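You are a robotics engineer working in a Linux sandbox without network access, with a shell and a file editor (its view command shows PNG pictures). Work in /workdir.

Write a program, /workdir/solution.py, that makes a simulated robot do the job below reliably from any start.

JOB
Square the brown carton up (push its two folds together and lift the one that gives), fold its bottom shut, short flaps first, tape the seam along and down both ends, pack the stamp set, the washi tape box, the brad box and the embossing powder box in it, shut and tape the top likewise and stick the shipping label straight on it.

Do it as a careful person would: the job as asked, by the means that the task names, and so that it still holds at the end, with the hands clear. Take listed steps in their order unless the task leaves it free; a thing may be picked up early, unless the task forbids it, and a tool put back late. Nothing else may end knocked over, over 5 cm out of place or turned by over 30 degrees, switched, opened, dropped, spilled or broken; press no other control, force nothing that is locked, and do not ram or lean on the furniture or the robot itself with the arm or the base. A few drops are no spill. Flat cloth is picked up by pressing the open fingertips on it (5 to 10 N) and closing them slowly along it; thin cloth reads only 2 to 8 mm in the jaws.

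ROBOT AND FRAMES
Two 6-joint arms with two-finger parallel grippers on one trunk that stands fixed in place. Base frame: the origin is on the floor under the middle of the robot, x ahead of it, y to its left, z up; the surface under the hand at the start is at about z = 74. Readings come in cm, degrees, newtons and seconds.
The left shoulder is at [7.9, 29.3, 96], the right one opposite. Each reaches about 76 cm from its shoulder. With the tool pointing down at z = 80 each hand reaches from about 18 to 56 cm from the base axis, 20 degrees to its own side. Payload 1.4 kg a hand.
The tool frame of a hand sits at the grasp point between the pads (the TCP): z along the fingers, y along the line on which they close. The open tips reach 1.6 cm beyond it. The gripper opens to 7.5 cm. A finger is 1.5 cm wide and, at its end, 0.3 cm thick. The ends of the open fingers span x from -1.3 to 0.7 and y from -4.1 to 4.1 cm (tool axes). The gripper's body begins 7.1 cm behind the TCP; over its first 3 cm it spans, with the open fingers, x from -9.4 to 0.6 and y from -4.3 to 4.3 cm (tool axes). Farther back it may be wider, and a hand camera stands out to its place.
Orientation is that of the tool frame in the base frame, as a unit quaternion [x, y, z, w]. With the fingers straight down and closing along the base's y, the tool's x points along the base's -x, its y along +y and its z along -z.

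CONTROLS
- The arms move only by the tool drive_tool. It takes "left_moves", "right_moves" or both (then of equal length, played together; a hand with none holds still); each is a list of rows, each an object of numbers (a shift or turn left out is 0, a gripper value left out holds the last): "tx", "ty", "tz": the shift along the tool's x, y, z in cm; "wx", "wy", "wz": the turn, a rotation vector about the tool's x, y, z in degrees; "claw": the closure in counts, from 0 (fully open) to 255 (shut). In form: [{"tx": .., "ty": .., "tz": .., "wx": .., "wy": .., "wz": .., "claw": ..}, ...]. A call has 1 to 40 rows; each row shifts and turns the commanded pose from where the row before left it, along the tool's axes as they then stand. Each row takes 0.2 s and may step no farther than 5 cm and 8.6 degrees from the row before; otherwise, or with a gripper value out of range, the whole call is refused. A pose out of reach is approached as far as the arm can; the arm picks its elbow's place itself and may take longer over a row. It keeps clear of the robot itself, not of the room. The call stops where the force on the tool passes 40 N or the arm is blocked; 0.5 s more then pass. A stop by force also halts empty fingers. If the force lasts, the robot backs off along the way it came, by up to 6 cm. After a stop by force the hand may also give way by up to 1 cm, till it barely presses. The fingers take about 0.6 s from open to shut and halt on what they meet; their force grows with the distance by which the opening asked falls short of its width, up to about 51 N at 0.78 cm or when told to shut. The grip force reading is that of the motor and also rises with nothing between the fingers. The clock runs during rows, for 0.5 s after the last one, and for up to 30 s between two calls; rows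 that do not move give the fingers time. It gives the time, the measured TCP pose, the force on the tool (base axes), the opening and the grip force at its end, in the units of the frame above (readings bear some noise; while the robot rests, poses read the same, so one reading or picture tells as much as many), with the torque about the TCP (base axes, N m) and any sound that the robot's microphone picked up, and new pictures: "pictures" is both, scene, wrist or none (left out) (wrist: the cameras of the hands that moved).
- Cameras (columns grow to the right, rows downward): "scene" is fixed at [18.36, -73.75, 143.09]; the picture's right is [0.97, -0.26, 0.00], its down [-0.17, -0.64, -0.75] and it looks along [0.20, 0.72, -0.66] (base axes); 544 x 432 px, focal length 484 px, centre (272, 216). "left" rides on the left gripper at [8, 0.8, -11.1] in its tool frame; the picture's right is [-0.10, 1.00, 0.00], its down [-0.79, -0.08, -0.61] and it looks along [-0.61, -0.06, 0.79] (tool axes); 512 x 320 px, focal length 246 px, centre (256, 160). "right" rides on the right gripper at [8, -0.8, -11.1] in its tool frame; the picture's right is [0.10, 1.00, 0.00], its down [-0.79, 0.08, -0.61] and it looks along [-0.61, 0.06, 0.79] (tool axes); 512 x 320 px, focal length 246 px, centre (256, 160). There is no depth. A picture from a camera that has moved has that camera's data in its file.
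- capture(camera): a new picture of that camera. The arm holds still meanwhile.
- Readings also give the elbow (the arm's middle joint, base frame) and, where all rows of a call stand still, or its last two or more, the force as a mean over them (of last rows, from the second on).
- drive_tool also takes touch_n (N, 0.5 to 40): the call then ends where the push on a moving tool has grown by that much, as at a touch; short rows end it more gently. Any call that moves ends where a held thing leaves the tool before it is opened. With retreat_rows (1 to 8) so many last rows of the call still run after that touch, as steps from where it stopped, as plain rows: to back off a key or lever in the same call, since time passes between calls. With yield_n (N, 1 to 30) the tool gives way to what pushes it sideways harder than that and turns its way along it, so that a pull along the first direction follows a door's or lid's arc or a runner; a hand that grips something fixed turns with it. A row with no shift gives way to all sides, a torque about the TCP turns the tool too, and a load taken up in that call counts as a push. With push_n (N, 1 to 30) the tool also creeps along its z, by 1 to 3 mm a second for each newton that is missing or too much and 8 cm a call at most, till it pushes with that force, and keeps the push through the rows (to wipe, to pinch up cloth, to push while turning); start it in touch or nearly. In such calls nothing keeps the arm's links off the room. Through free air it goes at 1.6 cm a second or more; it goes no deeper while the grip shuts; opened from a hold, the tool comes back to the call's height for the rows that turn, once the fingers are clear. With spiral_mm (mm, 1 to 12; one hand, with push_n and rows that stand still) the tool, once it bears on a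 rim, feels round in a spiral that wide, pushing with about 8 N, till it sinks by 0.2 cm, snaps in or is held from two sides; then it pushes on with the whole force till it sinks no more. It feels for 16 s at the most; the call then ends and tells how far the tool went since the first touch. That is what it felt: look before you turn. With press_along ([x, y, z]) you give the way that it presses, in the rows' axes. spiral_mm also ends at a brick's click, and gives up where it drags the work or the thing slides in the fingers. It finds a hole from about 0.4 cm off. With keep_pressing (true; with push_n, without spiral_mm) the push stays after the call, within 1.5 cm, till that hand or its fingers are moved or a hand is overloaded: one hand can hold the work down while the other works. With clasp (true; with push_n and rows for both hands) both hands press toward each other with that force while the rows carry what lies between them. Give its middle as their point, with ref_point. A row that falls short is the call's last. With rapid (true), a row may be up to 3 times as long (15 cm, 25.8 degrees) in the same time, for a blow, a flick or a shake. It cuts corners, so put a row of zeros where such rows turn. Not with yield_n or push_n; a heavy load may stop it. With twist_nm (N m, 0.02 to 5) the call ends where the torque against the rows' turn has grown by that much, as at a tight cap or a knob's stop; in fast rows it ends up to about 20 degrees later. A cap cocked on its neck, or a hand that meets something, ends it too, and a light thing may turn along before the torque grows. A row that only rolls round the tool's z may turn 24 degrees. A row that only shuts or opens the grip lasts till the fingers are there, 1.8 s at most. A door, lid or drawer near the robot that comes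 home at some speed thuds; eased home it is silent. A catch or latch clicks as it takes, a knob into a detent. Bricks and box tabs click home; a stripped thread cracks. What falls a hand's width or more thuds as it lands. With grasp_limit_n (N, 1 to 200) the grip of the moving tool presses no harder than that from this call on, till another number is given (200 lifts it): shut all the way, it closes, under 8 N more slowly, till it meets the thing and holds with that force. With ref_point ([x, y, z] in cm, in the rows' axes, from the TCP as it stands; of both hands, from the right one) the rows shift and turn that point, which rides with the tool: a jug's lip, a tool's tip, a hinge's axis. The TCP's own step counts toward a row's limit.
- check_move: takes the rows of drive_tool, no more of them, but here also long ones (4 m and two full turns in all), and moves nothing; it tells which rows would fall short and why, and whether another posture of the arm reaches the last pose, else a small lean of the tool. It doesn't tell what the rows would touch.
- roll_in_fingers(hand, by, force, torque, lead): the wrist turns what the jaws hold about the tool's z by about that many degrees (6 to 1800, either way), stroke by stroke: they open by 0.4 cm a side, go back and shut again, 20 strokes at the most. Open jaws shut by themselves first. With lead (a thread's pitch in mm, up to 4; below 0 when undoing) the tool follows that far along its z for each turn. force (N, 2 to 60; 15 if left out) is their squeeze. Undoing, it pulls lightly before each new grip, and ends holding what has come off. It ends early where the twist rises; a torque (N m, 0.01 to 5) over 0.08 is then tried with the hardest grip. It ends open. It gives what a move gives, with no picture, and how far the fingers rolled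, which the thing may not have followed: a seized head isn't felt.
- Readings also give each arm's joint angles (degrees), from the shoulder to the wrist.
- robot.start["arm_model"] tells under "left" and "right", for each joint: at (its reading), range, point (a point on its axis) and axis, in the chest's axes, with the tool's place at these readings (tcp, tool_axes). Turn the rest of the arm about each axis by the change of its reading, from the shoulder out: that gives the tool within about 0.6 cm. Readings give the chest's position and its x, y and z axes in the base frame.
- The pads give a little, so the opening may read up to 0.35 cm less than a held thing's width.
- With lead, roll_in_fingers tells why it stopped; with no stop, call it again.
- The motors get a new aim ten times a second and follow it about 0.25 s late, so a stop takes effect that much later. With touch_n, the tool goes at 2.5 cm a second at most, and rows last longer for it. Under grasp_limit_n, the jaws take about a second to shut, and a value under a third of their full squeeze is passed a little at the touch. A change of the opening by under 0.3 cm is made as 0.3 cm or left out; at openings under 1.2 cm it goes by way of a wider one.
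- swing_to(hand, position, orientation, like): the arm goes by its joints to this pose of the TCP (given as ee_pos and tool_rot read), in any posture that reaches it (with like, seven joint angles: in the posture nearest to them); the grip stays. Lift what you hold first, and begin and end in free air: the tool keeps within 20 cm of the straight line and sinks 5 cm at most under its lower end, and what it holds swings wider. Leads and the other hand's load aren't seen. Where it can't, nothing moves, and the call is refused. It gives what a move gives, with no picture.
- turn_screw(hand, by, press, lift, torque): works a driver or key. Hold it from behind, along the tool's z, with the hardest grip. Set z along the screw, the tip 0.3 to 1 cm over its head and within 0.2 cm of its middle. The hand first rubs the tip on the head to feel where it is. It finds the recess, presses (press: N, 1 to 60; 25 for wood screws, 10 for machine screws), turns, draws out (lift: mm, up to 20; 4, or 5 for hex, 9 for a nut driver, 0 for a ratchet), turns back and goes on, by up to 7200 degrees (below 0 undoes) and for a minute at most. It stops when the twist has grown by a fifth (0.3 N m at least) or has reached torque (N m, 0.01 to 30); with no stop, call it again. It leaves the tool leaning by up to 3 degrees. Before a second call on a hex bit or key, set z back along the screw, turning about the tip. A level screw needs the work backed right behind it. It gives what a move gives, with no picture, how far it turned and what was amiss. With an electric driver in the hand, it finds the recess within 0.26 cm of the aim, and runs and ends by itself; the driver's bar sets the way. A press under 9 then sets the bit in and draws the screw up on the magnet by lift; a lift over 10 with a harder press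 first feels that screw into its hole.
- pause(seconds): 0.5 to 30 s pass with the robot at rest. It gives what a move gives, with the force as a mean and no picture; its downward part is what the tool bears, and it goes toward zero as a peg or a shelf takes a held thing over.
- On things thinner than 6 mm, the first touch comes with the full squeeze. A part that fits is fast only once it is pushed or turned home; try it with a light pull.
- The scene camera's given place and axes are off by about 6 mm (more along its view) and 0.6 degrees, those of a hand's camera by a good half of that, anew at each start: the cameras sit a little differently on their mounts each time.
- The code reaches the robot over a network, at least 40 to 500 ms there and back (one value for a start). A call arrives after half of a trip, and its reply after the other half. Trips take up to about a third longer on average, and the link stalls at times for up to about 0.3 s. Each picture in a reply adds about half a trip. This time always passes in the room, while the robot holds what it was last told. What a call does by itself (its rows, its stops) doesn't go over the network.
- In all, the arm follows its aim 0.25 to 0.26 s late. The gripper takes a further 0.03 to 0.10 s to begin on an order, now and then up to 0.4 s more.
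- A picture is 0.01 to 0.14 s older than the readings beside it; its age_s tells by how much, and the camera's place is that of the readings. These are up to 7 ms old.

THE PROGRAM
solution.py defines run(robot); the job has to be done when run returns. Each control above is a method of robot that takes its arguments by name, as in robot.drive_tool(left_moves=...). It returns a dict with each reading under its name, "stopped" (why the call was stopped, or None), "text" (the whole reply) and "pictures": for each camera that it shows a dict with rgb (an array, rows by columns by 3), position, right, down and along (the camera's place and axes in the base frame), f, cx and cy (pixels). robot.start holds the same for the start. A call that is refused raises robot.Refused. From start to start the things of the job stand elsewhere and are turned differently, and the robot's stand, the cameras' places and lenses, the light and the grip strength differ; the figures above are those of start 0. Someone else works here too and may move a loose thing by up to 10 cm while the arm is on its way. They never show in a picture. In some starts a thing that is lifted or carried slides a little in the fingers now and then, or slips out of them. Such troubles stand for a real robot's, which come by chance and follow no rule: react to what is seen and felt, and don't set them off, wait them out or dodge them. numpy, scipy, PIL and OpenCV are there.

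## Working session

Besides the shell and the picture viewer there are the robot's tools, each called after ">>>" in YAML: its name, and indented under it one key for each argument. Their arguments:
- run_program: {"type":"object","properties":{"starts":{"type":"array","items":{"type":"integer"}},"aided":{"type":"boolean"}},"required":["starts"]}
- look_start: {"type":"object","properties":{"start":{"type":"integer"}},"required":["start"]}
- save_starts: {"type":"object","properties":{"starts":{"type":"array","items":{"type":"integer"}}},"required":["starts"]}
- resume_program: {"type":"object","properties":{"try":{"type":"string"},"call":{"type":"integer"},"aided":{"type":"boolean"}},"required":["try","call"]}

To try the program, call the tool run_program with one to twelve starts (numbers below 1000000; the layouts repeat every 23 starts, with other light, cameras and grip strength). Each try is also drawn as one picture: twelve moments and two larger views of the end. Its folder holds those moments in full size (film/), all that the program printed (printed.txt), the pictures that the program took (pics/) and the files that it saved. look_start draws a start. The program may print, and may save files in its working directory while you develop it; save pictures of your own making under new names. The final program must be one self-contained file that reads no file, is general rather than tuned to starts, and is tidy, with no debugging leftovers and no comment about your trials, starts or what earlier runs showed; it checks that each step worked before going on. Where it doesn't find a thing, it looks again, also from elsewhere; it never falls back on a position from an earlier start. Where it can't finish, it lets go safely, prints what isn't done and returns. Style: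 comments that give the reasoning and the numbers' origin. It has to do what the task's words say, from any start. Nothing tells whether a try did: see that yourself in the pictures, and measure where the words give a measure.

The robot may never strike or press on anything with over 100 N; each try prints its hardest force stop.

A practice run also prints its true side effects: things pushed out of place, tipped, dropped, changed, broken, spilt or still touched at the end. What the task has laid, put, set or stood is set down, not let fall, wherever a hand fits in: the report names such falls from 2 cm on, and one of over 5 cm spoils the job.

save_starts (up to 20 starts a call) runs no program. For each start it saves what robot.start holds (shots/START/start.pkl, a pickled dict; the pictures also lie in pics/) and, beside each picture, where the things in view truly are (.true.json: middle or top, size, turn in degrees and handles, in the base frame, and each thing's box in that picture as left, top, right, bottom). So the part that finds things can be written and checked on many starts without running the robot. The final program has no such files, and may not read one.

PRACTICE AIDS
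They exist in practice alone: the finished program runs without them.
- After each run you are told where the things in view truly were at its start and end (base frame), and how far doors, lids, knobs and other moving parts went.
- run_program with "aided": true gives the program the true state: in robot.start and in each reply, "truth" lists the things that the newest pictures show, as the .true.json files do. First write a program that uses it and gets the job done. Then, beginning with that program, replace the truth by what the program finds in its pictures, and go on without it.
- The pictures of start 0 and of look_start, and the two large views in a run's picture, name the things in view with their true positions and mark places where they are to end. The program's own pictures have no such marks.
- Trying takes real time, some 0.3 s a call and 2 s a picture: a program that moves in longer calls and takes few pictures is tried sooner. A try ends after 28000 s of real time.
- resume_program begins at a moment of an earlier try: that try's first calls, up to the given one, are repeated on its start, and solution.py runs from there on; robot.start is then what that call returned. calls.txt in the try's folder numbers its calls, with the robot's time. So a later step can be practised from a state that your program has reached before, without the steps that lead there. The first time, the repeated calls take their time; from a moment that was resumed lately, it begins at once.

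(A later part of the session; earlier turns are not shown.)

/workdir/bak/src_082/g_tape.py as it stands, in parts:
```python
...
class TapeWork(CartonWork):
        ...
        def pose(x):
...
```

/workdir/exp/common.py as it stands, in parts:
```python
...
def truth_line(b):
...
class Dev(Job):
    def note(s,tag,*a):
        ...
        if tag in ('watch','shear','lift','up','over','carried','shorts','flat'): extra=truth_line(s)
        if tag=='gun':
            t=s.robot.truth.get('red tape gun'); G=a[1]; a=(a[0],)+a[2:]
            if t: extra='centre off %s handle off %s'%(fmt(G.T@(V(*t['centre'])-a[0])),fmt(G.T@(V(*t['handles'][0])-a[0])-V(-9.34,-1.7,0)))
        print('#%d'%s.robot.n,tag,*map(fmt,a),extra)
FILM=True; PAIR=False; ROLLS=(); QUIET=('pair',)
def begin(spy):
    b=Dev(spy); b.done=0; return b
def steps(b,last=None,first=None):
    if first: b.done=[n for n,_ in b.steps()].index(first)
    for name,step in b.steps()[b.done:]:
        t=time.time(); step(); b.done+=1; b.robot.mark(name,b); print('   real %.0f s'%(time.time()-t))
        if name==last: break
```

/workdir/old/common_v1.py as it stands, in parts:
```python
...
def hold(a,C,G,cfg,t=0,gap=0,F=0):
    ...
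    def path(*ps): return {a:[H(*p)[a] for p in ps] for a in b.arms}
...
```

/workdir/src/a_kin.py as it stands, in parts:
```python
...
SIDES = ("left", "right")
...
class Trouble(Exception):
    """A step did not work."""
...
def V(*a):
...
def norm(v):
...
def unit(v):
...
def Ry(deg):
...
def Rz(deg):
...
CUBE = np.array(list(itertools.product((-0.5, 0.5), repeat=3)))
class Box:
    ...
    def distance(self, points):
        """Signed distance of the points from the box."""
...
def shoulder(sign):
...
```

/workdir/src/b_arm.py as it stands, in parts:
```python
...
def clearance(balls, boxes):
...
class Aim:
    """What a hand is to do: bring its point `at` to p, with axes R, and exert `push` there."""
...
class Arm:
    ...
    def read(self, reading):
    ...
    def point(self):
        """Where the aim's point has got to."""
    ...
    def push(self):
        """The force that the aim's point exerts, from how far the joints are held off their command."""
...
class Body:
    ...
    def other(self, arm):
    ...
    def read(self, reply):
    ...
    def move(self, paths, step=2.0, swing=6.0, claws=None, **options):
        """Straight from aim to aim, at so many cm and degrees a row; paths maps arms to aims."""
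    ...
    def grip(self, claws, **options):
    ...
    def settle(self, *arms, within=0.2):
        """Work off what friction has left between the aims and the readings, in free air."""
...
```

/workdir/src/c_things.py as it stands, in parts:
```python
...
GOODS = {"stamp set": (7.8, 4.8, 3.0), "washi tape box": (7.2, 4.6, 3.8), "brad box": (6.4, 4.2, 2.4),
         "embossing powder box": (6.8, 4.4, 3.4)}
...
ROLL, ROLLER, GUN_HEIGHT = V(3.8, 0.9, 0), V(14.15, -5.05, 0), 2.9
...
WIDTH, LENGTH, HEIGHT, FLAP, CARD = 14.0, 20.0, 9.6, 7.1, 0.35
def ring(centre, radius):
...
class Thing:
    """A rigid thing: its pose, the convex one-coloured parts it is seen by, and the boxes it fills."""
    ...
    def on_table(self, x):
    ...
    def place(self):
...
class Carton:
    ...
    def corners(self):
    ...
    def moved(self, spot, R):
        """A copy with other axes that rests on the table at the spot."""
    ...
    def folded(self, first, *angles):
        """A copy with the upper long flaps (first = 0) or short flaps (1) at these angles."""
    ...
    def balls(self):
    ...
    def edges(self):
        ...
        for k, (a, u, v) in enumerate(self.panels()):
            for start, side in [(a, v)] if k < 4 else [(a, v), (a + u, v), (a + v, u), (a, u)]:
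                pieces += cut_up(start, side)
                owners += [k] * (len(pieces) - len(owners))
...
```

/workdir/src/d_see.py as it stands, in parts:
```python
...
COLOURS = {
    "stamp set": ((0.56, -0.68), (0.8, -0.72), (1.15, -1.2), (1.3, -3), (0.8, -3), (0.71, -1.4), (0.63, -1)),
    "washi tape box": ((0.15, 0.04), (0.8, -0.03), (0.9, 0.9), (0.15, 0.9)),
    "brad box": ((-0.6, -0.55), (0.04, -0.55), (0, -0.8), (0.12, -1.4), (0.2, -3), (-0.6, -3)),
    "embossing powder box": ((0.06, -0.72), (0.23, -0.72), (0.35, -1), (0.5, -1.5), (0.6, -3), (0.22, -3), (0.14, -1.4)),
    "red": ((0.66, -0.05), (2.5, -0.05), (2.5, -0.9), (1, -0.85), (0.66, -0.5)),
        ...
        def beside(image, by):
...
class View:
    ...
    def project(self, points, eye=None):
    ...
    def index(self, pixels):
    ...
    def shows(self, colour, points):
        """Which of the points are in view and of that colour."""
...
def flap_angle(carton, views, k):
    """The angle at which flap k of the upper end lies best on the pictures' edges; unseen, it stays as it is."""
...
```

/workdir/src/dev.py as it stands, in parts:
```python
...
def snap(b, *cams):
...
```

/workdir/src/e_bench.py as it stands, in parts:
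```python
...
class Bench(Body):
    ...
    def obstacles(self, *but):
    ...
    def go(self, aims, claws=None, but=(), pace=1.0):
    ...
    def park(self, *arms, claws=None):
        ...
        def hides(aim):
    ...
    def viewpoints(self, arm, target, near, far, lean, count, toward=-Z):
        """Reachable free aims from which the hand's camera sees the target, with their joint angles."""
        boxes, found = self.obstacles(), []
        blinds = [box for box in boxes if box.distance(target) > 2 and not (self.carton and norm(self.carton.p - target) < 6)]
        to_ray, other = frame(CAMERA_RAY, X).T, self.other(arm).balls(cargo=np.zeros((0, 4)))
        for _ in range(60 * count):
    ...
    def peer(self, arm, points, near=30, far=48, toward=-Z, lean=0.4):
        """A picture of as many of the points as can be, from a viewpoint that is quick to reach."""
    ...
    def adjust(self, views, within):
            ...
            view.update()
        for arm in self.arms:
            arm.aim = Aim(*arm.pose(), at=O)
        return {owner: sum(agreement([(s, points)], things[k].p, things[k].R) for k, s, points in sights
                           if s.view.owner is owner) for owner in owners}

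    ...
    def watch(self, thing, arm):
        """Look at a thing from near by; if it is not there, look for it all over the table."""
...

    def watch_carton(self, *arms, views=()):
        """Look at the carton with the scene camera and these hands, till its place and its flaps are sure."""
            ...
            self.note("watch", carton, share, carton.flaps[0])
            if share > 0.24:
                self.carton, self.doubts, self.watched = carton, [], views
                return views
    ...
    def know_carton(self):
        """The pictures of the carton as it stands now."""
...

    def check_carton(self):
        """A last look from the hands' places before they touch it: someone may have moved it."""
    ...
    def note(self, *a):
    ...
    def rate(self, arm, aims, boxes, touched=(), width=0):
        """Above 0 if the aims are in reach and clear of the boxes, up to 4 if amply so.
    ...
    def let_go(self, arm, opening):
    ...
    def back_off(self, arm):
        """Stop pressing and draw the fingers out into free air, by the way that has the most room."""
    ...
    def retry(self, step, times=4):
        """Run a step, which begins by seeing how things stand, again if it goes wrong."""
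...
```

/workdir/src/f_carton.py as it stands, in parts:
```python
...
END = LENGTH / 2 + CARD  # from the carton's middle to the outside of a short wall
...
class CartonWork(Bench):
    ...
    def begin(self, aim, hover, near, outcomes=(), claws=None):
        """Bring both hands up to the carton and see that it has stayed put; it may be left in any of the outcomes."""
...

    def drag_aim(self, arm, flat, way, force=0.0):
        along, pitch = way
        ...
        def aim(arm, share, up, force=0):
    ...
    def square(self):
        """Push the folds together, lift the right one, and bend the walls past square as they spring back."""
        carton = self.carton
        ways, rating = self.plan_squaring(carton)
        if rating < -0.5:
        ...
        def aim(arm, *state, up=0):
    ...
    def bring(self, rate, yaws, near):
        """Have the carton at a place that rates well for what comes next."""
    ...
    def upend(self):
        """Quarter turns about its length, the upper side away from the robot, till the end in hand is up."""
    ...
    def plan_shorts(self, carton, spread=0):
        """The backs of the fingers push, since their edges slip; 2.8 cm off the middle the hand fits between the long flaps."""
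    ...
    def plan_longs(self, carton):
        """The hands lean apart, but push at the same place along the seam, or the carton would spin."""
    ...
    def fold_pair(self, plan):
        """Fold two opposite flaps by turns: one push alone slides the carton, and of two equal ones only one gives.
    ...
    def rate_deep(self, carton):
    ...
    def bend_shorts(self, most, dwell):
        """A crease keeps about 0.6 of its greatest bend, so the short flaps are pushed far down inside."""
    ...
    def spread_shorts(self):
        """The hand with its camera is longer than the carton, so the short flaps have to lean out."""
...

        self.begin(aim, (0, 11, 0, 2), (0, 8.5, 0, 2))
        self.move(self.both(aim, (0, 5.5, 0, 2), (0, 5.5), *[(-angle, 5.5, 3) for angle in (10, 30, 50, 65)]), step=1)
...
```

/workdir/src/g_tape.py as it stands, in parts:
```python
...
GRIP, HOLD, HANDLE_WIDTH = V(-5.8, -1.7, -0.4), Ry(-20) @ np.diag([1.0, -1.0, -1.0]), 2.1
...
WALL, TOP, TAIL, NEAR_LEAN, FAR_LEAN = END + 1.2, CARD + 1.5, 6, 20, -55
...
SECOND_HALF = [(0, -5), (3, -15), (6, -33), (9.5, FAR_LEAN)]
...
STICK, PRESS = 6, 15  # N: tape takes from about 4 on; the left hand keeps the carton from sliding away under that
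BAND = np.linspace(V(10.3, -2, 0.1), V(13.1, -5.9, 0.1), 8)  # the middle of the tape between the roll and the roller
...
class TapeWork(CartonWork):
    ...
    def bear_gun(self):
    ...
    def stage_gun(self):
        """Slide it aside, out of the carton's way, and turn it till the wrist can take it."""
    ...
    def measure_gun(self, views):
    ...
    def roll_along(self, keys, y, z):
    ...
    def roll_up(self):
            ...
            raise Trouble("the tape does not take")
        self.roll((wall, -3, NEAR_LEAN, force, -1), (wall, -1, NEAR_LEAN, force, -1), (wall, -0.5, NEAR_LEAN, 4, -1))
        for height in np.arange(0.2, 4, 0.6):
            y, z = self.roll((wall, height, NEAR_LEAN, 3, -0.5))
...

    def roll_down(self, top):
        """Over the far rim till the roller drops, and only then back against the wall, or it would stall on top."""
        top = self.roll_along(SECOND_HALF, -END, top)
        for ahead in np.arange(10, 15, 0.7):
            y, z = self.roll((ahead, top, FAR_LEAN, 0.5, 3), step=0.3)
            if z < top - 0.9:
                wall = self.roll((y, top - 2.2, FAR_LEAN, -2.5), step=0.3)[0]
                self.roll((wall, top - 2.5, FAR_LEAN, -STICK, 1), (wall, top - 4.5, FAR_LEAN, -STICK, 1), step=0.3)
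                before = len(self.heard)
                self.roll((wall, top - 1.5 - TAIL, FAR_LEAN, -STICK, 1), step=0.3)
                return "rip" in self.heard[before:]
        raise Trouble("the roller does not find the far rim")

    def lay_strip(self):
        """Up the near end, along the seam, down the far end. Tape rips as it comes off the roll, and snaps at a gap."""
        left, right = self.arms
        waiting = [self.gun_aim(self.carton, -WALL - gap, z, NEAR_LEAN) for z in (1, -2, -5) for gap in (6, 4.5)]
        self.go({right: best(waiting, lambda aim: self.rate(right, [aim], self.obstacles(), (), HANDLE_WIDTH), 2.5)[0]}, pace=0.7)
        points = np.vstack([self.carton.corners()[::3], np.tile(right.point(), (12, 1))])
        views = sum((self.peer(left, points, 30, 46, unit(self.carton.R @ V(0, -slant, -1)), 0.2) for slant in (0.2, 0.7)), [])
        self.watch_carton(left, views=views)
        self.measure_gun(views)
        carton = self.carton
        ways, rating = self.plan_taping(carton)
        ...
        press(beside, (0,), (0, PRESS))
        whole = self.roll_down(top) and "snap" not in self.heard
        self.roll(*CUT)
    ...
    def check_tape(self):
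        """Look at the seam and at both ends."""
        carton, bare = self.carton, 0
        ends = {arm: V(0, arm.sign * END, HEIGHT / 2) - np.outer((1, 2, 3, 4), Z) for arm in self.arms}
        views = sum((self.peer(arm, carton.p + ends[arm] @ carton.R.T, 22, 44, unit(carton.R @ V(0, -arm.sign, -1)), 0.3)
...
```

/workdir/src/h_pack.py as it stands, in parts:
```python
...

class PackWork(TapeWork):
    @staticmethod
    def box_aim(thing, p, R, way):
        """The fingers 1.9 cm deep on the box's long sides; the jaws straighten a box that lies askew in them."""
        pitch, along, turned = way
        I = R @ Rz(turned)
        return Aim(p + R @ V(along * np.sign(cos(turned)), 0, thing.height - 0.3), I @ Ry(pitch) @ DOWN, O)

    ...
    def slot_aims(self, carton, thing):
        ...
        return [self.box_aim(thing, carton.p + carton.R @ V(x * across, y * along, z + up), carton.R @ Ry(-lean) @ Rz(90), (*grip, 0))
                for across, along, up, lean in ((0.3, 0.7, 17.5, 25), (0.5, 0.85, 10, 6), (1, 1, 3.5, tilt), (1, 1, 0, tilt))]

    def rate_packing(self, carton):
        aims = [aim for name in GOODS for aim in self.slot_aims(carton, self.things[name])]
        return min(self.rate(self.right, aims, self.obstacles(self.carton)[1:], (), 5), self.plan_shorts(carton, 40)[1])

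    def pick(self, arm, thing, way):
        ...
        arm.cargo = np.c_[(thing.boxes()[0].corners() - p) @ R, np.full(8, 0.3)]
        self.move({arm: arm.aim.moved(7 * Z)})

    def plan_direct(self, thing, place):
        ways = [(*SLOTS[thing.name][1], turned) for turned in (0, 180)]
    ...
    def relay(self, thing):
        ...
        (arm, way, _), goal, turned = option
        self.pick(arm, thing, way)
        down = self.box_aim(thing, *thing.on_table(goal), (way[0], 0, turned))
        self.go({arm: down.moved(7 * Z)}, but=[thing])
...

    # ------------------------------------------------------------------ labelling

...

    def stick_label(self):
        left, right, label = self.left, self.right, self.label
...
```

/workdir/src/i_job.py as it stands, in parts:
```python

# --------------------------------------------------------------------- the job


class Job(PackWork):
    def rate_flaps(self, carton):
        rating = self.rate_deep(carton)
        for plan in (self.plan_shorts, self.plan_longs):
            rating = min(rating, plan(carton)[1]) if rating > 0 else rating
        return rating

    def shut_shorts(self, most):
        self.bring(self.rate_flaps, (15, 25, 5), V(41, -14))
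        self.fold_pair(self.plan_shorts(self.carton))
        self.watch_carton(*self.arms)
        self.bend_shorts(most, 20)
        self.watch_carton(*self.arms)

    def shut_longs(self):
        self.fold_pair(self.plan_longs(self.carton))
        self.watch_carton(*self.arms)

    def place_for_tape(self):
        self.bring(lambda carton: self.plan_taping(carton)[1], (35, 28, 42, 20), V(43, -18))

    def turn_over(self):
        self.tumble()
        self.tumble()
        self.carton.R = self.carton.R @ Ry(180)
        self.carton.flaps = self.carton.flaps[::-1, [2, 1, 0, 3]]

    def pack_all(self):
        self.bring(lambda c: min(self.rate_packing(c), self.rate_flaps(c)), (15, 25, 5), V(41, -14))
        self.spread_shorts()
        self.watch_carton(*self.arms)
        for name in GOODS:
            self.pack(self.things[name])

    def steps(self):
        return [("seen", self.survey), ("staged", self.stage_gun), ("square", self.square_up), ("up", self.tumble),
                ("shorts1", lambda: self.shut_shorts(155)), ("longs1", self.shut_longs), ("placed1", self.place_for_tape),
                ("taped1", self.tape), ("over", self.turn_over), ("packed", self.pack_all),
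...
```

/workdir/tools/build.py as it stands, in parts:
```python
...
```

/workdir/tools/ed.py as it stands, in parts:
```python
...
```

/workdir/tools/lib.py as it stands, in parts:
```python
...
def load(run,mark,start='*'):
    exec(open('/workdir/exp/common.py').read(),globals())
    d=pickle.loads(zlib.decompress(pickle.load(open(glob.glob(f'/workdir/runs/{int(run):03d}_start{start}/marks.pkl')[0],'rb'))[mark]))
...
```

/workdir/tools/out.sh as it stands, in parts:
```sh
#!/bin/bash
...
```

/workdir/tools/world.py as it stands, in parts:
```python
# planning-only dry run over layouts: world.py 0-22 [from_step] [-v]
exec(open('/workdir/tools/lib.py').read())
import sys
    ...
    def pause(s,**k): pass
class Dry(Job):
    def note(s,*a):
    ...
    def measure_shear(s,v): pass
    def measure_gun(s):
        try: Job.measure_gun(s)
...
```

```bash
cd /workdir && python - <<'E'
exec(open('tools/ed.py').read())
sub('e_bench.py','''        for arm in self.arms:
            if clearance(arm.balls(), self.obstacles()) < 4 or arm.aim.push.any():
                self.back_off(arm)
''','''        self.move({arm: Aim(*arm.pose(), O) for arm in self.arms})
        for arm in self.arms:
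            if clearance(arm.balls(), self.obstacles()) < 3:
                self.back_off(arm)
''')
sub('g_tape.py','carton, bare = self.carton, 0\n','carton = self.carton\n')
f='h_pack.py'
between(f,'SLOTS = ','\n\nclass PackWork','''SLOTS = dict(zip(GOODS, (((2.7, -5.3), (10, 2)), ((-2.9, 1.2), (0, -1)), ((-3.0, -5.9), (18, 0)), ((2.9, 2.6), (-2, -2)))))
SIDE_TILT = 13  # the hand leans to the middle, clear of the long flaps
''')
sub(f,'''class PackWork(TapeWork):
''','''class PackWork(TapeWork):
    def __init__(self, robot):
        super().__init__(robot)
        self.lifted = []  # the boxes that have been held over the carton
        self.label_stage = "on the feeder"

''')
sub(f,'''((0.3, 0.7, 17.5, 25), (0.5, 0.85, 10, 6), (1, 1, 3.5, tilt), (1, 1, 0, tilt))]''','''((0.1, 0.7, 17.5, 22), (0.2, 0.85, 11, 4 + tilt / 3), (1, 1, 5, tilt), (1, 1, 0, tilt))]''')
sub(f,'''        self.move({arm: arm.aim.moved(7 * Z)})

''','''        self.put_back = functools.partial(self.set_down, arm, thing, arm.aim, thing.place())
        self.move({arm: arm.aim.moved(7 * Z)})

    def set_down(self, arm, thing, aim, place):
        if arm.width > 1.5:
            self.go({arm: aim.moved(7 * Z)}, but=[thing])
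            self.move({arm: aim.moved(1.5 * Z)})
            self.settle(arm)
            self.move({arm: aim.moved(-0.3 * Z)}, step=0.6)
            thing.p, thing.R = thing.on_table(place)
        self.let_go(arm, 6.5)

''')
between(f,'''        self.pick(arm, thing, way)
        down =''','    # ------------------------------------------------------------------ labelling','''        self.park(self.other(arm))
        self.pick(arm, thing, way)
        self.set_down(arm, thing, self.box_aim(thing, *thing.on_table(goal), (way[0], 0, turned)), goal)

    def fetch(self, thing):
        """Get a box into the right hand."""
        for _ in range(4):
            self.watch(thing, min(self.arms, key=lambda a: norm(shoulder(a.sign) - thing.p)))
            way, rating = self.plan_direct(thing, thing.place())
            if rating > 0.8:
                self.park(self.left)
                return self.pick(self.right, thing, way)
            self.relay(thing)
        raise Trouble("the right hand cannot take the " + thing.name)

    def lower(self, thing):
        """Set the box on the carton's floor; if it lands on a neighbour or a flap, try a little beside."""
        arm, carton = self.right, self.carton
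        above, entry, hover, floor = self.slot_aims(carton, thing)
        self.go({arm: above}, but=[thing])
        self.check_carton()
        self.lifted.append(thing)
        self.settle(arm)
        self.move({arm: entry}, step=1.2)
        for aside in np.sign(SLOTS[thing.name][0][0]) * V(0, 0.6, -0.6, 1.1):
            self.move({arm: hover.moved(aside * carton.R[:, 0])}, step=1.2)
            self.settle(arm, within=0.3)
            self.move({arm: floor.moved(aside * carton.R[:, 0])}, step=0.8)
            self.note("slot", thing, carton.R.T @ (arm.point() - arm.aim.p))
            if arm.point()[2] < floor.p[2] + 1.2:
                break
        else:
            self.move({arm: [hover, entry, above]}, step=1.5)
            raise Trouble("the %s does not go down" % thing.name)
        arm.cargo, self.put_back = arm.cargo[:0], None
        self.grip({arm: arm.width + 1.1})
        self.move({arm: [hover, entry, above]}, step=1.5)

    def in_carton(self, thing):
        """Whether a third of the box's top, at least, shows through the carton's opening."""
        carton = self.carton
        grid = np.array(list(itertools.product(np.arange(-6.5, 7, 0.5), np.arange(-9.5, 10, 0.5), [3 - HEIGHT / 2])))
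        points = carton.p + grid @ carton.R.T
        for attempt in range(4):
            for view in self.peer(self.right, points[::40], 28, 42, lean=0.25) if attempt else self.look(self.right):
                shown = view.shows(thing.name, points) & ~carton.hides(view.eye[0], points, -1)
                self.note("inside", thing, shown.sum() / 4)
                if shown.sum() / 4 > 10:
                    return True
        return False

    def pack(self, thing):
        self.know_carton()
        if thing not in self.lifted or not self.in_carton(thing):
            self.bring(self.rate_packing, (15, 25, 5), V(41, -14))
            self.fetch(thing)
            self.lower(thing)
            if not self.in_carton(thing):
                raise Trouble("the %s is not in the carton" % thing.name)
        thing.p = None

''')
between(f,'    def stick_label',None,'''    def peel_label(self):
        """Pinch the edge that stands off the feeder, and draw the label off its backing."""
        left, label = self.left, self.label
        self.watch(label, left)

        def pinch(back, up=0.0):
            R = label.R if label.R[0, 0] > 0 else label.R @ Rz(180)
            return self.label_aim(label.p, R, -5.7 - back, 0.4 + up, 62)

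        self.go({left: pinch(7, 3.5)}, {left: 3})
        if self.look(left)[0].shows("white", label.p + (CUBE * (9, 6, 0)) @ label.R.T).mean() < 0.5:
            raise Trouble("the label is not where it was")
        self.move({left: pinch(3, 0.6)})
        self.settle(left)
        self.move({left: pinch(0)}, step=0.8)
        self.settle(left)
        self.grip({left: 0})
        self.move({left: [pinch(3, 1.5), pinch(8, 5), pinch(12, 12)]}, step=0.8)
        self.note("peeled", left.width)
        self.label_stage = "in the hand"
        left.cargo = np.array([(0, 0, z, 4) for z in (4, 8)], float)

    def lay_label(self):
        """It sticks to the lower finger too, so the right hand pins it while the left one lets go."""
        left, right, carton = self.left, self.right, self.carton
        aims = self.laying_aims(carton)
        self.go({left: aims[0].moved(3 * Z), right: self.dab_aim(carton, 0, -14, 6)}, {right: 0}, pace=0.6)
        self.check_carton()
        left.cargo = left.cargo[:0]
        self.move({left: aims[0]})
        self.settle(left)
        self.note("hanging")
        self.move({left: aims[1:]}, step=0.7)
        self.note("laid")
        self.move({right: [self.dab_aim(carton, 0, 0, *key) for key in ((4,), (0,), (0, 10))]}, step=1)
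        self.grip({left: 1.2})
        self.label_stage = "on the carton"
        self.move({left: [aims[-1].moved(4 * carton.R[:, 1]), aims[-1].moved(8 * carton.R[:, 1] + 5 * Z)]}, step=0.8)
        self.move({right: [self.dab_aim(carton, 0, 0), self.dab_aim(carton, 0, 0, 3)]})
        self.park(left)

    def stick_label(self):
        if self.label_stage == "on the feeder":
            self.bring(self.rate_labelling, (25, 15, 35), V(40, -14))
            self.peel_label()
        if self.label_stage == "in the hand":
            self.watched or self.watch_carton(self.right)
            self.lay_label()
        # Wiping would drag the carton along, so the label is dabbed down.
        for x, y in ((0, 4.3), (2.3, 4.3), (2.3, -4.3), (-2.3, -4.3), (-2.3, 4.3)):
            self.move({self.right: [self.dab_aim(self.carton, x, y, *key) for key in ((3,), (0,), (0, 7), (0,), (3,))]}, step=1.5)
        self.park(self.right)
''')
open('src/i_job.py','w').write('''

# --------------------------------------------------------------------- the job


class Job(PackWork):
    def rate_flaps(self, carton):
        rating = self.rate_deep(carton)
        for plan in (self.plan_shorts, self.plan_longs):
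            rating = min(rating, plan(carton)[1]) if rating > 0 else rating
        return rating

    def measure_flaps(self):
        """The angles of the upper flaps: the long ones, and the short ones unless those hide them."""
        views, flaps = self.know_carton(), self.carton.flaps[0]
        for k in (0, 2, 1, 3):
            if k % 2 == 0 or flaps[::2].max() < 30:
                flaps[k] = flap_angle(self.carton, views, k)
        self.note("flaps", flaps)
        return flaps[::2], flaps[1::2]

    def shut(self, deepest):
        """Fold the upper end's flaps, the short ones first. Unless these rest at 83 degrees, the long ones jam on them."""
        self.bring(self.rate_flaps, (15, 25, 5), V(41, -14))
        longs, shorts = self.measure_flaps()
        if longs.max() < 30:
            if shorts.min() < 35:
                self.fold_pair(self.plan_shorts(self.carton))
                if self.measure_flaps()[1].min() < 30:
                    raise Trouble("a short flap has not been folded")
            self.bend_shorts(deepest, 20)
            if self.measure_flaps()[1].min() < 72:
                raise Trouble("a short flap springs back too far")
        self.fold_pair(self.plan_longs(self.carton))
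        if self.measure_flaps()[0].min() < 30:
            raise Trouble("a long flap has not been folded")

    def turn_over(self):
        """Name the other end the one in hand; upend() then brings it up."""
        self.carton.R = self.carton.R @ Ry(180)
        self.carton.flaps = self.carton.flaps[::-1, [2, 1, 0, 3]]

    def open_wide(self):
        self.bring(lambda carton: min(self.rate_packing(carton), self.rate_flaps(carton)), (15, 25, 5), V(41, -14))
        self.spread_shorts()
        if self.measure_flaps()[1].max() > -12:
            raise Trouble("the short flaps do not stay spread")

    def steps(self):
        # At the top the short flaps cannot be bent as deep: the boxes lie under them.
        return [("seen", self.survey), ("staged", self.stage_gun), ("square", self.square_up), ("up", self.upend),
                ("shut1", lambda: self.shut(155)), ("taped1", self.tape), ("flip", self.turn_over), ("over", self.upend),
                ("spread", self.open_wide), *[(name[:5], functools.partial(self.pack, self.things[name])) for name in GOODS],
                ("shut2", lambda: self.shut(142)), ("taped2", self.tape), ("restored", self.restore_gun),
                ("labelled", self.stick_label)]
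''')
sub('f_carton.py','''        self.begin(aim, (0, 11, 0, 2), (0, 8.5, 0, 2))''','''        self.begin(aim, (0, 11, 0, 2), (0, 8.5, 0, 2), [carton.folded(1, 0, 0)])''')
sub('h_pack.py','''        return min(self.rate(self.right, aims, self.obstacles(self.carton)[1:], (), 5), self.plan_shorts(carton, 40)[1])''','''        return self.rate(self.right, aims, self.obstacles(self.carton)[1:], (), 5)''')
sub('i_job.py','''min(self.rate_packing(carton), self.rate_flaps(carton)), (15''','''min(self.rate_packing(carton), self.plan_shorts(carton, 40)[1], self.rate_flaps(carton)), (15''')

f='/workdir/tools/world.py'
between(f,'    def watch_carton(s','    def check_carton','''    def watch_carton(s,*arms,views=()):
        if not views:
            for a in arms: s.peer(a,s.carton.corners(),30,48)
        s.watched=[1]; s.doubts=[]; return []
    def pause(s,t): pass
    def measure_flaps(s): s.know_carton(); return s.carton.flaps[0,::2],s.carton.flaps[0,1::2]
    def in_carton(s,t): return True
    def bare_spots(s,*a): return 0
    def look(s,*c): s.pics+=len(c); return [FV()] if traceback.extract_stack()[-2].name=='peel_label' else []
    def roll(s,*keys,step=.5):
        y,z=Job.roll(s,*keys,step=step); s.heard.append('rip')
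        if keys[-1][2]==NEAR_LEAN and z>.5 and y<-11: return y+2,1.6
        if y>10.5 and z>1: return 11.6,0
        return y,z
''')
between(f,'    def measure_gun(s)','    def drag','    def measure_gun(s,v): pass\n')
sub(f,'class Dry(Job):','class FV:\n    def shows(s,*a): return V(1)\nclass Dry(Job):')
f='/workdir/exp/common.py'
between(f,"        if tag=='gun':","        print('#%d'","""        if tag=='gun':
            t=s.robot.truth.get('red tape gun'); T=s.robot.truth
            if t and 'brown carton left wall' in T and 'brown carton right wall' in T:
                G=s.right.pose()[1]@s.hold.T; hx=unit(V(*t['centre'])-V(*t['handles'][0])); rl=V(*t['centre'])+G@ROLLER+14.15*(hx@G[:,2])*G[:,2]
                l,r=[V(*T['brown carton %s wall'%k]['centre']) for k in SIDES]; y=unit((l-r)*np.sign((l-r)[1])); c=s.carton
                extra='lateral error %.2f'%((rl-(l+r)/2)@np.cross(y,Z)-(s.right.point()-c.p)@c.R[:,0])
        if tag=='flaps': extra=truth_line(s)
        if tag in ('peeled','hanging','laid'): snap(s,'scene','left','right')
""")
sub(f,'t=time.time(); step();','t=time.time(); b.retry(step,TIMES);')
sub(f,'FILM=True;','TIMES=4; FILM=False;')
E
export OMP_NUM_THREADS=1 OPENBLAS_NUM_THREADS=1; SHOW=bring timeout 550 python tools/world.py 13,2
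```

```text
13 ok 42s calls 441 rows 4015 pics 126 | bring -98.7 C(42,-18,35) 3.0 | bring -1.6 C(40,-14,-5) 3.6 | bring -34.5 C(40,-14,15) 3.5 | bring -4.2 C(42,-18,35) 2.9
2 ok 49s calls 459 rows 4179 pics 137 | drag C(32,-18,0) | bring -0.1 C(36,-26,-5) 2.2 | bring -34.5 C(38,-14,15) 3.0 | bring -4.2 C(42,-20,35) 3.7 | bring -38.9 C(36,-14,-5) 3.6 | bring -34.6 C(42,-18,35) 2.9
```

```bash
cd /workdir && cat > exp/e32.py <<'E'
QUIET=('check','clamp','carried','confirm','seize','pair')
def main(b):
    b.hold=HOLD; b.watched=[]; b.doubts=[]; b.put_back=None; b.heard=[]; b.steer=0; b.strips=0; b.lifted=[]; b.label_stage="on the feeder"
    b.stage_gun()
    steps(b,'labelled','taped2')
    b.watch_carton(*b.arms)
E
python tools/build.py exp/e32.py 079 placed2; export OMP_NUM_THREADS=1 OPENBLAS_NUM_THREADS=1; (SHOW=none nohup python tools/world.py all > /tmp/world.txt 2>&1 &)
```

```text
resume runs/079_start13 689
```

>>> resume_program:
  try: "079_start13"
  call: 689
  aided: true

```text
start 13: the program ran to its end; ended at 1683 s after 169 calls; force stops 0; side effects: tape gun is still touched; picture: runs/083_start13/film.png
truly, at the start (base frame, cm): brown carton middle [36.8, -6.3, 74.2], turned -91.0 degrees; stamp set middle [31.6, 10.8, 75.5], turned -42.0 degrees; brown carton inside top [32.6, -6.2, 81.3], turned -91.0 degrees; washi tape box middle [28.4, 20.3, 75.9], turned 1.0 degrees; brad box middle [46.5, 8.0, 75.2], turned 86.0 degrees; embossing powder box middle [46.3, 18.0, 75.7], turned 12.0 degrees; shipping label middle [56.2, 17.2, 81.5], turned -87.0 degrees; brown carton left bottom flap middle [28.9, -3.1, 74.8], turned to 0.0 degrees (shut 90.0, open 0.0); brown carton front bottom flap middle [28.4, -6.1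, 74.2], turned to 0.0 degrees (shut 90.0, open 0.0); brown carton back bottom flap middle [28.1, -20.1, 75.1], turned to 0.0 degrees (shut 90.0, open 0.0); brown carton left wall middle [36.9, -3.3, 74.8], turned to 2.0 degrees (shut 90.0, open 0.0); brown carton right bottom flap middle [28.4, -23.1, 74.4], turned to -0.0 degrees (shut 90.0, open 0.0); brown carton back wall middle [36.5, -20.3, 75.1], turned to 178.0 degrees (shut 90.0, open 0.0); brown carton right wall middle [36.4, -23.3, 74.4], turned to 2.0 degrees (shut 90.0, open 0.0); brown carton left top flap middle [44.9, -3.5, 74.8], turned to 0.0 degrees (shut 90.0, open 0.0); brown carton front top flap middle [45.2, -6.5, 74.2], turned to 0.0 degrees (shut 90.0, open 0.0)
truly, at the end (base frame, cm): brown carton middle [49.7, -13.7, 79.0], turned -55.0 degrees; shipping label middle [56.2, 17.2, 81.5], turned -87.0 degrees; red tape gun middle [58.4, -40.7, 97.2], turned 119.0 degrees; brown carton left top flap middle [40.0, -12.4, 83.1], turned to 94.5 degrees (shut 90.0, open 0.0); brown carton back top flap middle [40.8, -19.8, 83.8], turned to 90.4 degrees (shut 90.0, open 0.0); brown carton front top flap middle [46.8, -15.8, 83.8], turned to 90.4 degrees (shut 90.0, open 0.0); brown carton left wall middle [38.0, -9.4, 79.0], turned to 90.5 degrees (shut 90.0, open 0.0); brown carton right top flap middle [47.6, -23.2, 83.3], turned to 91.4 degrees (shut 90.0, open 0.0); brown carton right wall middle [49.6, -26.1, 79.0], turned to 90.5 degrees (shut 90.0, open 0.0); brown carton back wall middle [37.9, -21.8, 79.0], turned to 89.5 degrees (shut 90.0, open 0.0); carton leaflet middle [70.8, -12.6, 87.3], turned -89.0 degrees; label feeder middle [58.8, 17.3, 77.7], turned -87.0 degrees
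truly, parts that move: brown carton left bottom flap turns from 90 (shut) to 0 (open) degrees: 0 at the start, 0 to 0 on the way, 0 at the end; brown carton front bottom flap turns from 90 (shut) to 0 (open) degrees: 0 at the start, 0 to 90 on the way, 90 at the end; brown carton back bottom flap turns from 90 (shut) to 0 (open) degrees: 0 at the start, 0 to 90 on the way, 90 at the end; brown carton left wall turns from 90 (shut) to 0 (open) degrees: 2 at the start, 2 to 90.5 on the way, 90.5 at the end; brown carton right bottom flap turns from 90 (shut) to 0 (open) degrees: -0 at the start, -0 to 89.7 on the way, 89.7 at the end; brown carton back wall turns from 90 (shut) to 0 (open) degrees: 178 at the start, 89.5 to 178 on the way, 89.5 at the end; brown carton right wall turns from 90 (shut) to 0 (open) degrees: 2 at the start, 2 to 90.5 on the way, 90.5 at the end; brown carton left top flap turns from 90 (shut) to 0 (open) degrees: 0 at the start, 0 to 94.6 on the way, 94.5 at the end
.6 15 1 6) [0.4 -6.5 1.7] 
   >>#750 ['heard: rip']
#750 roll (-3.5 1.7 5 1 6) [0.1 -3.2 1.6] 
#751 press [0.1 0.1 -0.3] 
#753 press [-0.3 0.4 0.1] 
   >>#754 ['heard: rip']
#754 roll (0 1.6 -5 1 6) [0.1 0.4 1.7] 
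   >>#755 ['heard: rip']
#755 roll (3 1.7 -15 1 6) [0.2 3.4 1.8] 
   >>#756 ['heard: rip']
#756 roll (6 1.8 -33 1 6) [0.2 6.0 1.7] 
   >>#757 ['heard: rip']
#757 roll (9.5 1.7 -55 1 6) [-0.1 9.3 1.5] 
#758 roll (10.0 1.5 -55 0.5 3) [0.1 9.9 1.3] 
#759 roll (10.7 1.5 -55 0.5 3) [0.2 11.6 0.1] 
#760 roll (11.6 -0.66 -55 -2.5) [0.2 11.5 0.1] 
   >>#761 ['heard: snap']
#761 roll (11.5 -3.0 -55 -6 1) [-4.6 4.9 0.9] 
#762 roll (11.5 -6.0 -55 -6 1) [-4.4 3.6 0.5] 
   >>#763 ['heard: rip']
#763 roll (15.5 5 -25) [1.3 15.6 5.2] 
#764 press [0.1 0.2 -0.1] 
Trying again: the tape did not stick all the way
   >>#767 ['heard: snap']
#777 watch C(43.7,-18.0,34.1 s90) 0.24 [90.0 88.0 90.0 88.0] true(43.8,-17.8,79.0,34.8) s90 b:90/90/90/90 t:94/91/90/90
#793 watch C(43.7,-18.1,34.2 s90) 0.3 [90.0 88.0 90.0 88.0] true(43.8,-17.8,79.0,34.8) s90 b:90/90/90/90 t:94/91/90/90
Trying again: cannot see how the tape gun sits in the hand
#805 watch C(43.7,-18.2,34.3 s90) 0.23 [90.0 88.0 90.0 88.0] true(43.8,-17.8,79.0,34.8) s90 b:90/90/90/90 t:94/91/90/90
#810 watch C(43.6,-18.2,34.7 s90) 0.24 [90.0 88.0 90.0 88.0] true(43.8,-17.8,79.0,34.8) s90 b:90/90/90/90 t:94/91/90/90
#826 watch C(44.0,-18.1,32.2 s90) 0.25 [90.0 88.0 90.0 88.0] true(43.8,-17.8,79.0,34.8) s90 b:90/90/90/90 t:94/91/90/90
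Trying again: cannot see how the tape gun sits in the hand
#838 watch C(43.6,-18.2,34.4 s90) 0.25 [90.0 88.0 90.0 88.0] true(43.8,-17.8,79.0,34.8) s90 b:90/90/90/90 t:94/91/90/90
#855 watch C(43.7,-18.1,33.8 s90) 0.34 [90.0 88.0 90.0 88.0] true(43.8,-17.8,79.0,34.8) s90 b:90/90/90/90 t:94/91/90/90
e 2410, in main
    steps(b,'labelled','taped2')
    ~~~~~^^^^^^^^^^^^^^^^^^^^^^^
  File "solution.py", line 2404, in steps
    t=time.time(); b.retry(step,TIMES); b.done+=1; b.robot.mark(name,b); print('   real %.0f s'%(time.time()-t))
                   ~~~~~~~^^^^^^^^^^^^
  File "solution.py", line 1247, in retry
    return step()
  File "solution.py", line 2011, in tape
    self.lay_strip()
    ~~~~~~~~~~~~~~^^
  File "solution.py", line 1950, in lay_strip
    self.measure_gun(views)
    ~~~~~~~~~~~~~~~~^^^^^^^
  File "solution.py", line 1850, in measure_gun
    raise Trouble("cannot see how the tape gun sits in the hand")
<run_path>.Trouble: cannot see how the tape gun sits in the hand
```

```bash
cd /workdir; tools/out.sh 083 150 | head -24; python tools/pics.py 083 3 1; cat /tmp/world.txt
```

```text
#692 stage [42.9 -48.0 26.5] [43.5 -49.4 35.2] 3.1 
#712 watch C(43.8,-18.0,33.8 s90) 0.4 [54.0 88.0 54.0 88.0] true(43.6,-17.6,79.0,34.0) s90 b:90/90/90/90 t:95/87/52/53
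#734 watch C(43.7,-17.5,33.3 s90) 0.29 [54.0 88.0 54.0 88.0] true(43.6,-17.6,79.0,34.0) s90 b:90/90/90/90 t:95/87/52/53
#734 gun -0.5 1.6 2 lateral error -0.22
#739 press [-0.6 0.5 0.2] 
   >>#743 ['heard: rip']
#743 roll (-11.5 -6 20 4) [0.1 -12.2 -6.2] 
#744 roll (-12.2 -6 20 6.0) [0.2 -12.4 -5.8] 
   >>#745 ['heard: rip, snap, rip, rip']
#745 roll (-12.2 -0.5 20 4 -1) [-0.2 -12.2 -0.6] 
#746 roll (-12.2 0.2 20 3 -0.5) [-0.2 -12.0 0.2] 
   >>#747 ['heard: rip']
#747 roll (-12.2 0.8 20 3 -0.5) [-0.8 -9.2 1.8] 
   >>#748 ['heard: rip']
#748 roll (-9.2 1.9 20 0 6) [-0.2 -8.5 1.6] 
   >>#749 ['heard: rip']
#749 roll (-7 1.6 15 1 6) [0.4 -6.5 1.7] 
   >>#750 ['heard: rip']
#750 roll (-3.5 1.7 5 1 6) [0.1 -3.2 1.6] 
#751 press [0.1 0.1 -0.3] 
#753 press [-0.3 0.4 0.1] 
   >>#754 ['heard: rip']
#754 roll (0 1.6 -5 1 6) [0.1 0.4 1.7] 
   >>#755 ['heard: rip']
0s 691r 692s 694r 706r 707s 709l 711r 712s 714r 715s 717r 731l 733l 734s 736s 737l 738r 774l 776r 777s 779r 780s 782r 792l 793s 802l 804r 805s 807l 809r 810s 812r 813s 815r 825l 826s 835l 837r 838s 840r 841s 843r 854l 855s
0 ok 60s calls 457 rows 4124 pics 134 | drag C(38,-18,-10) | stamp 14s
1 BAD 50s calls 266 rows 2485 pics 93 | stamp 10s | washi 16s | FAIL brad : the brad box is out of reach ['pack', 'fetch', 'relay']
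2 ok 54s calls 459 rows 4179 pics 137 | drag C(32,-18,0)
3 BAD 1s calls 12 rows 87 pics 4 | FAIL square: no room at the carton's folds ['square_up', 'square']
4 ok 38s calls 445 rows 4177 pics 127 | !!room 0.3 roll.roll.move
5 BAD 21s calls 208 rows 2007 pics 79 | drag C(36,-28,-0) | FAIL stamp: the stamp set is out of reach ['pack', 'fetch', 'relay']
6 ok 38s calls 437 rows 3985 pics 131 | drag C(36,-16,0)
7 BAD 18s calls 191 rows 1787 pics 68 | FAIL stamp: the stamp set is out of reach ['pack', 'fetch', 'relay']
8 BAD 31s calls 249 rows 2395 pics 88 | taped1 10s | FAIL brad : the brad box is out of reach ['pack', 'fetch', 'relay']
9 ok 48s calls 461 rows 4315 pics 136 | embos 8s
10 ok 45s calls 462 rows 4279 pics 137 | 
11 BAD 29s calls 226 rows 2188 pics 79 | FAIL washi: the washi tape box is out of reach ['pack', 'fetch', 'relay']
12 BAD 36s calls 272 rows 2580 pics 93 | FAIL embos: the embossing powder box is out of reach ['pack', 'fetch', 'relay']
13 ok 47s calls 441 rows 4015 pics 126 | 
14 BAD 23s calls 201 rows 1911 pics 74 | FAIL stamp: the stamp set is out of reach ['pack', 'fetch', 'relay']
15 BAD 31s calls 251 rows 2344 pics 84 | FAIL brad : the brad box is out of reach ['pack', 'fetch', 'relay']
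16 BAD 34s calls 260 rows 2498 pics 89 | FAIL brad : the brad box is out of reach ['pack', 'fetch', 'relay']
```

```bash
cd /workdir && python tools/pics.py 083 3 1 774 776 792 825 854 804
```

```text
(no output)
```

View /workdir/v/a.png

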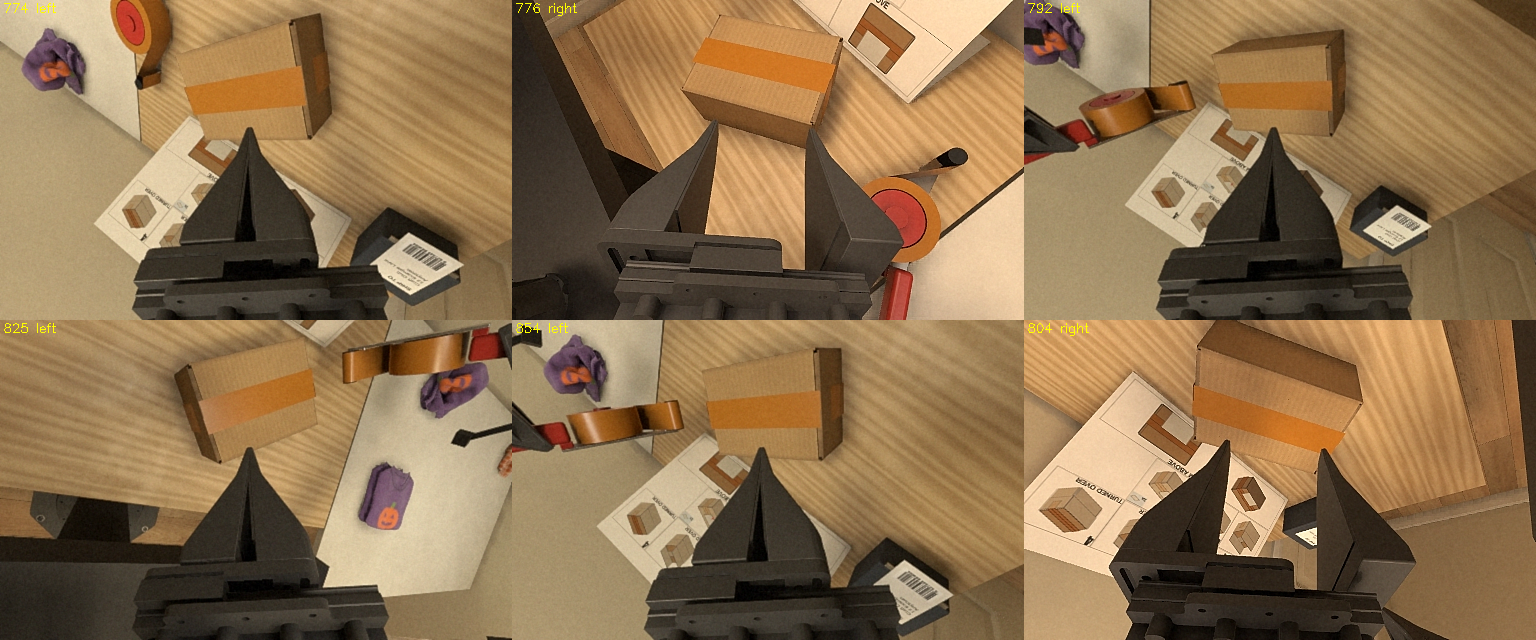

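```bash
cd /workdir && cat > /tmp/t1.py <<'E'
import sys; sys.path.insert(0,'/workdir/tools')
exec(open('/workdir/tools/lib.py').read())
TAPE=np.vstack([ring(c+z*Z,r) for c,r in ((ROLL,5.3),(ROLLER,1.25)) for z in (-2.3,2.5)])
ims=[]
b=load('079','placed2'); b.hold=HOLD; b.bear_gun()
for v in logviews('083',b.arms,b.scene):
        if v.n not in (731,733,792,825,854,738): continue
        p,R=b.right.pose(); G=R@HOLD.T; c=p-G@GRIP
        t=Thing('g',0,[('tape',TAPE)],[]); t.p,t.R=c,G
        im=draw(v,things=[t],text='%d'%v.n)
        m=v.colours==list(COLOURS).index('tape')+1; im[m]=im[m]//2+np.array([0,120,0],'u1')
        for q in v.project(c+BAND@G.T): cv2.circle(im,tuple(q.astype(int).tolist()),1,(255,0,255),-1)
        ims.append(im[:320,:512]); T=v.truth.get('red tape gun')
        if T: hx=unit(V(*T['centre'])-V(*T['handles'][0])); print(v.n,G.T@(V(*T['centre'])-c),hx@G[:,2]*57,b.right.width)
sheet(ims,3)
E
python /tmp/t1.py; tail -n +18 /tmp/world.txt
```

```text
731 [ 0.17 -0.19  0.38] -1.0821881766591508 2.18
733 [ 0.24 -0.2   0.4 ] -1.032142197671948 2.18
738 [ 0.2  -0.17  0.49] -1.0492634737391295 2.18
792 [-0.06 -0.19  0.29] -2.0030826173922023 2.18
825 [ 0.27 -0.2  -0.08] -5.847143814677725 2.18
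854 [-0.09 -0.22  0.26] -1.763247238536353 2.18
17 ok 43s calls 460 rows 4303 pics 136 | 
18 ok 48s calls 448 rows 4168 pics 134 | embos 11s
19 BAD 19s calls 208 rows 1991 pics 79 | drag C(38,-24,-0) | FAIL stamp: the stamp set is out of reach ['pack', 'fetch', 'relay']
```

View /workdir/v/a.png

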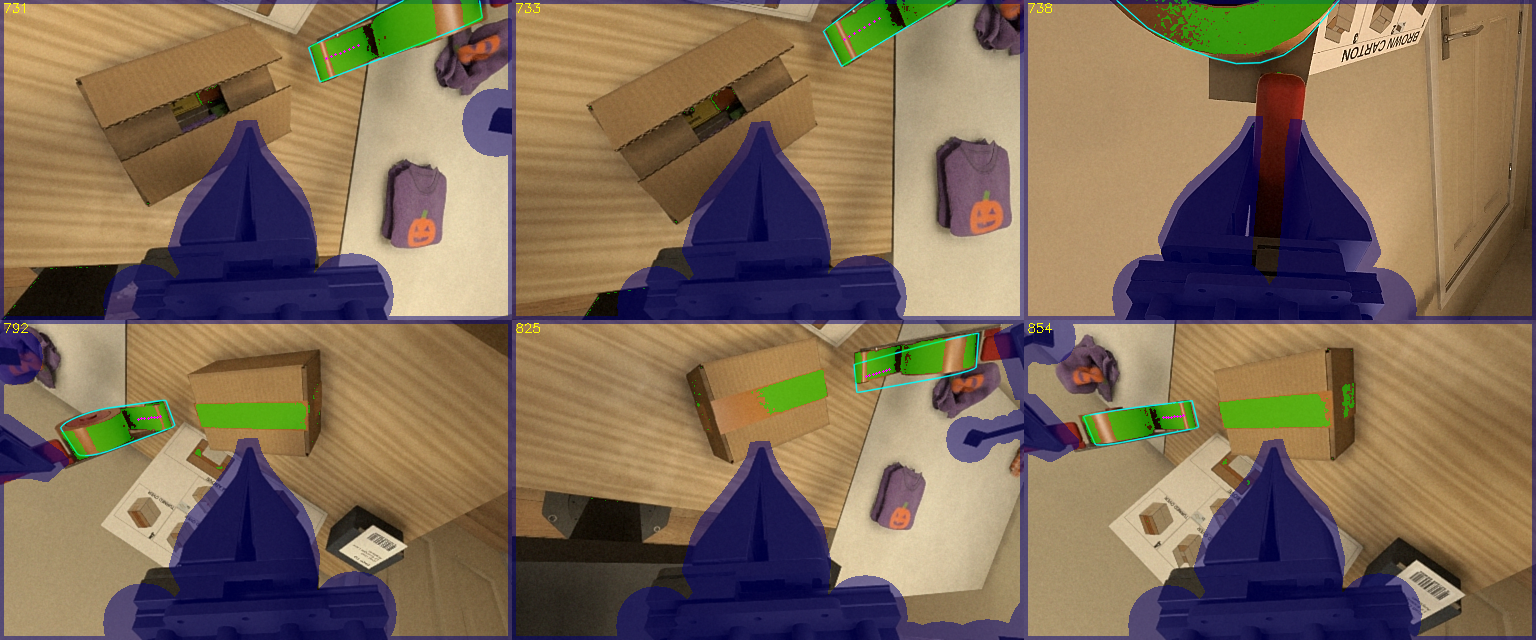

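```bash
cd /workdir && python - <<'E'
exec(open('tools/ed.py').read())
sub('e_bench.py','''        boxes, found = self.obstacles(), []
        blinds = [box for box in boxes if box.distance(target) > 2 and not (self.carton and norm(self.carton.p - target) < 6)]
''','''        boxes, found, carton = self.obstacles(), [], self.carton
        aimed_at = [carton] if carton and Box(carton.p, carton.R, (WIDTH, LENGTH, HEIGHT)).distance(target) < 2.5 else []
        blinds = [box for box in self.obstacles(*aimed_at) if box.distance(target) > 2]
''')
f='g_tape.py'
sub(f,'''        self.watch_carton(left, views=views)
        self.measure_gun(views)
''','''        self.measure_gun(self.watch_carton(left, views=views))
''')
between(f,'    def roll_down','    def lay_strip','''    def roll_down(self, top):
        """Over the far rim till the roller drops, and only well below it hard against the wall, or it would jump back up."""
        top = self.roll_along(SECOND_HALF, -END, top)
        for ahead in np.arange(10, 15, 0.7):
            wall, z = self.roll((ahead, top, FAR_LEAN, 0.5, 3), step=0.3)
            if z < top - 0.9:
                break
        else:
            raise Trouble("the roller does not find the far rim")
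        for down in np.arange(2.5, 7, 0.6):
            wall, z = self.roll((wall, top - down, FAR_LEAN, -1.5, 0.5), step=0.3)
            if z < top - 2.6:
                break
        else:
            raise Trouble("the roller does not get down the far end")
        self.roll((wall, z, FAR_LEAN, -STICK, 1), step=0.3)
        for k in range(1,5): self.roll((wall, z-k*(z-top+1.5+TAIL)/4, FAR_LEAN, -STICK, 1), step=0.3)
        return True

''')
sub(f,'''        self.roll((wall, -3, NEAR_LEAN, force, -1), (wall, -1, NEAR_LEAN, force, -1), (wall, -0.5, NEAR_LEAN, 4, -1))
''','''        for z in np.arange(-TAIL+.7,-1,.7): self.roll((wall, z, NEAR_LEAN, force, -1))
        self.roll((wall, -0.5, NEAR_LEAN, 4, -1))
''')
sub(f,'whole = self.roll_down(top) and "snap" not in self.heard','whole = self.roll_down(top)')
sub('e_bench.py','''            if share > 0.24:
                self.carton, self.doubts''','''            if share > 0.24 - 0.02 * attempt:
                self.carton, self.doubts''')
sub('c_things.py','''            for start, side in [(a, v)] if k < 4 else [(a, v), (a + u, v), (a + v, u), (a, u)]:
                pieces''','''            shut = k >= 4 and self.flaps.flat[k - 4] > 89 and k % 2 == 0  # then the tape hides its edge
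            for start, side in [(a, v)] if k < 4 else [(a, v), (a + u, v), (a, u), (a + v, u)][:4 - shut]:
                pieces''')
E
cat > exp/e32.py <<'E'
QUIET=('check','clamp','carried','confirm','seize','pair','press')
TIMES=2
def main(b):
    b.hold=HOLD; b.watched=[]; b.doubts=[]; b.put_back=None; b.heard=[]; b.steer=0; b.strips=0; b.lifted=[]; b.label_stage="on the feeder"
    b.peer(b.left,np.array([V(70,-13,88)]),24,32,unit(V(1,0,-.6)),.15)
    b.stage_gun()
    steps(b,'labelled','taped2')
    b.watch_carton(*b.arms)
E
python tools/build.py exp/e32.py 079 placed2
```

```text
resume runs/079_start13 689
```

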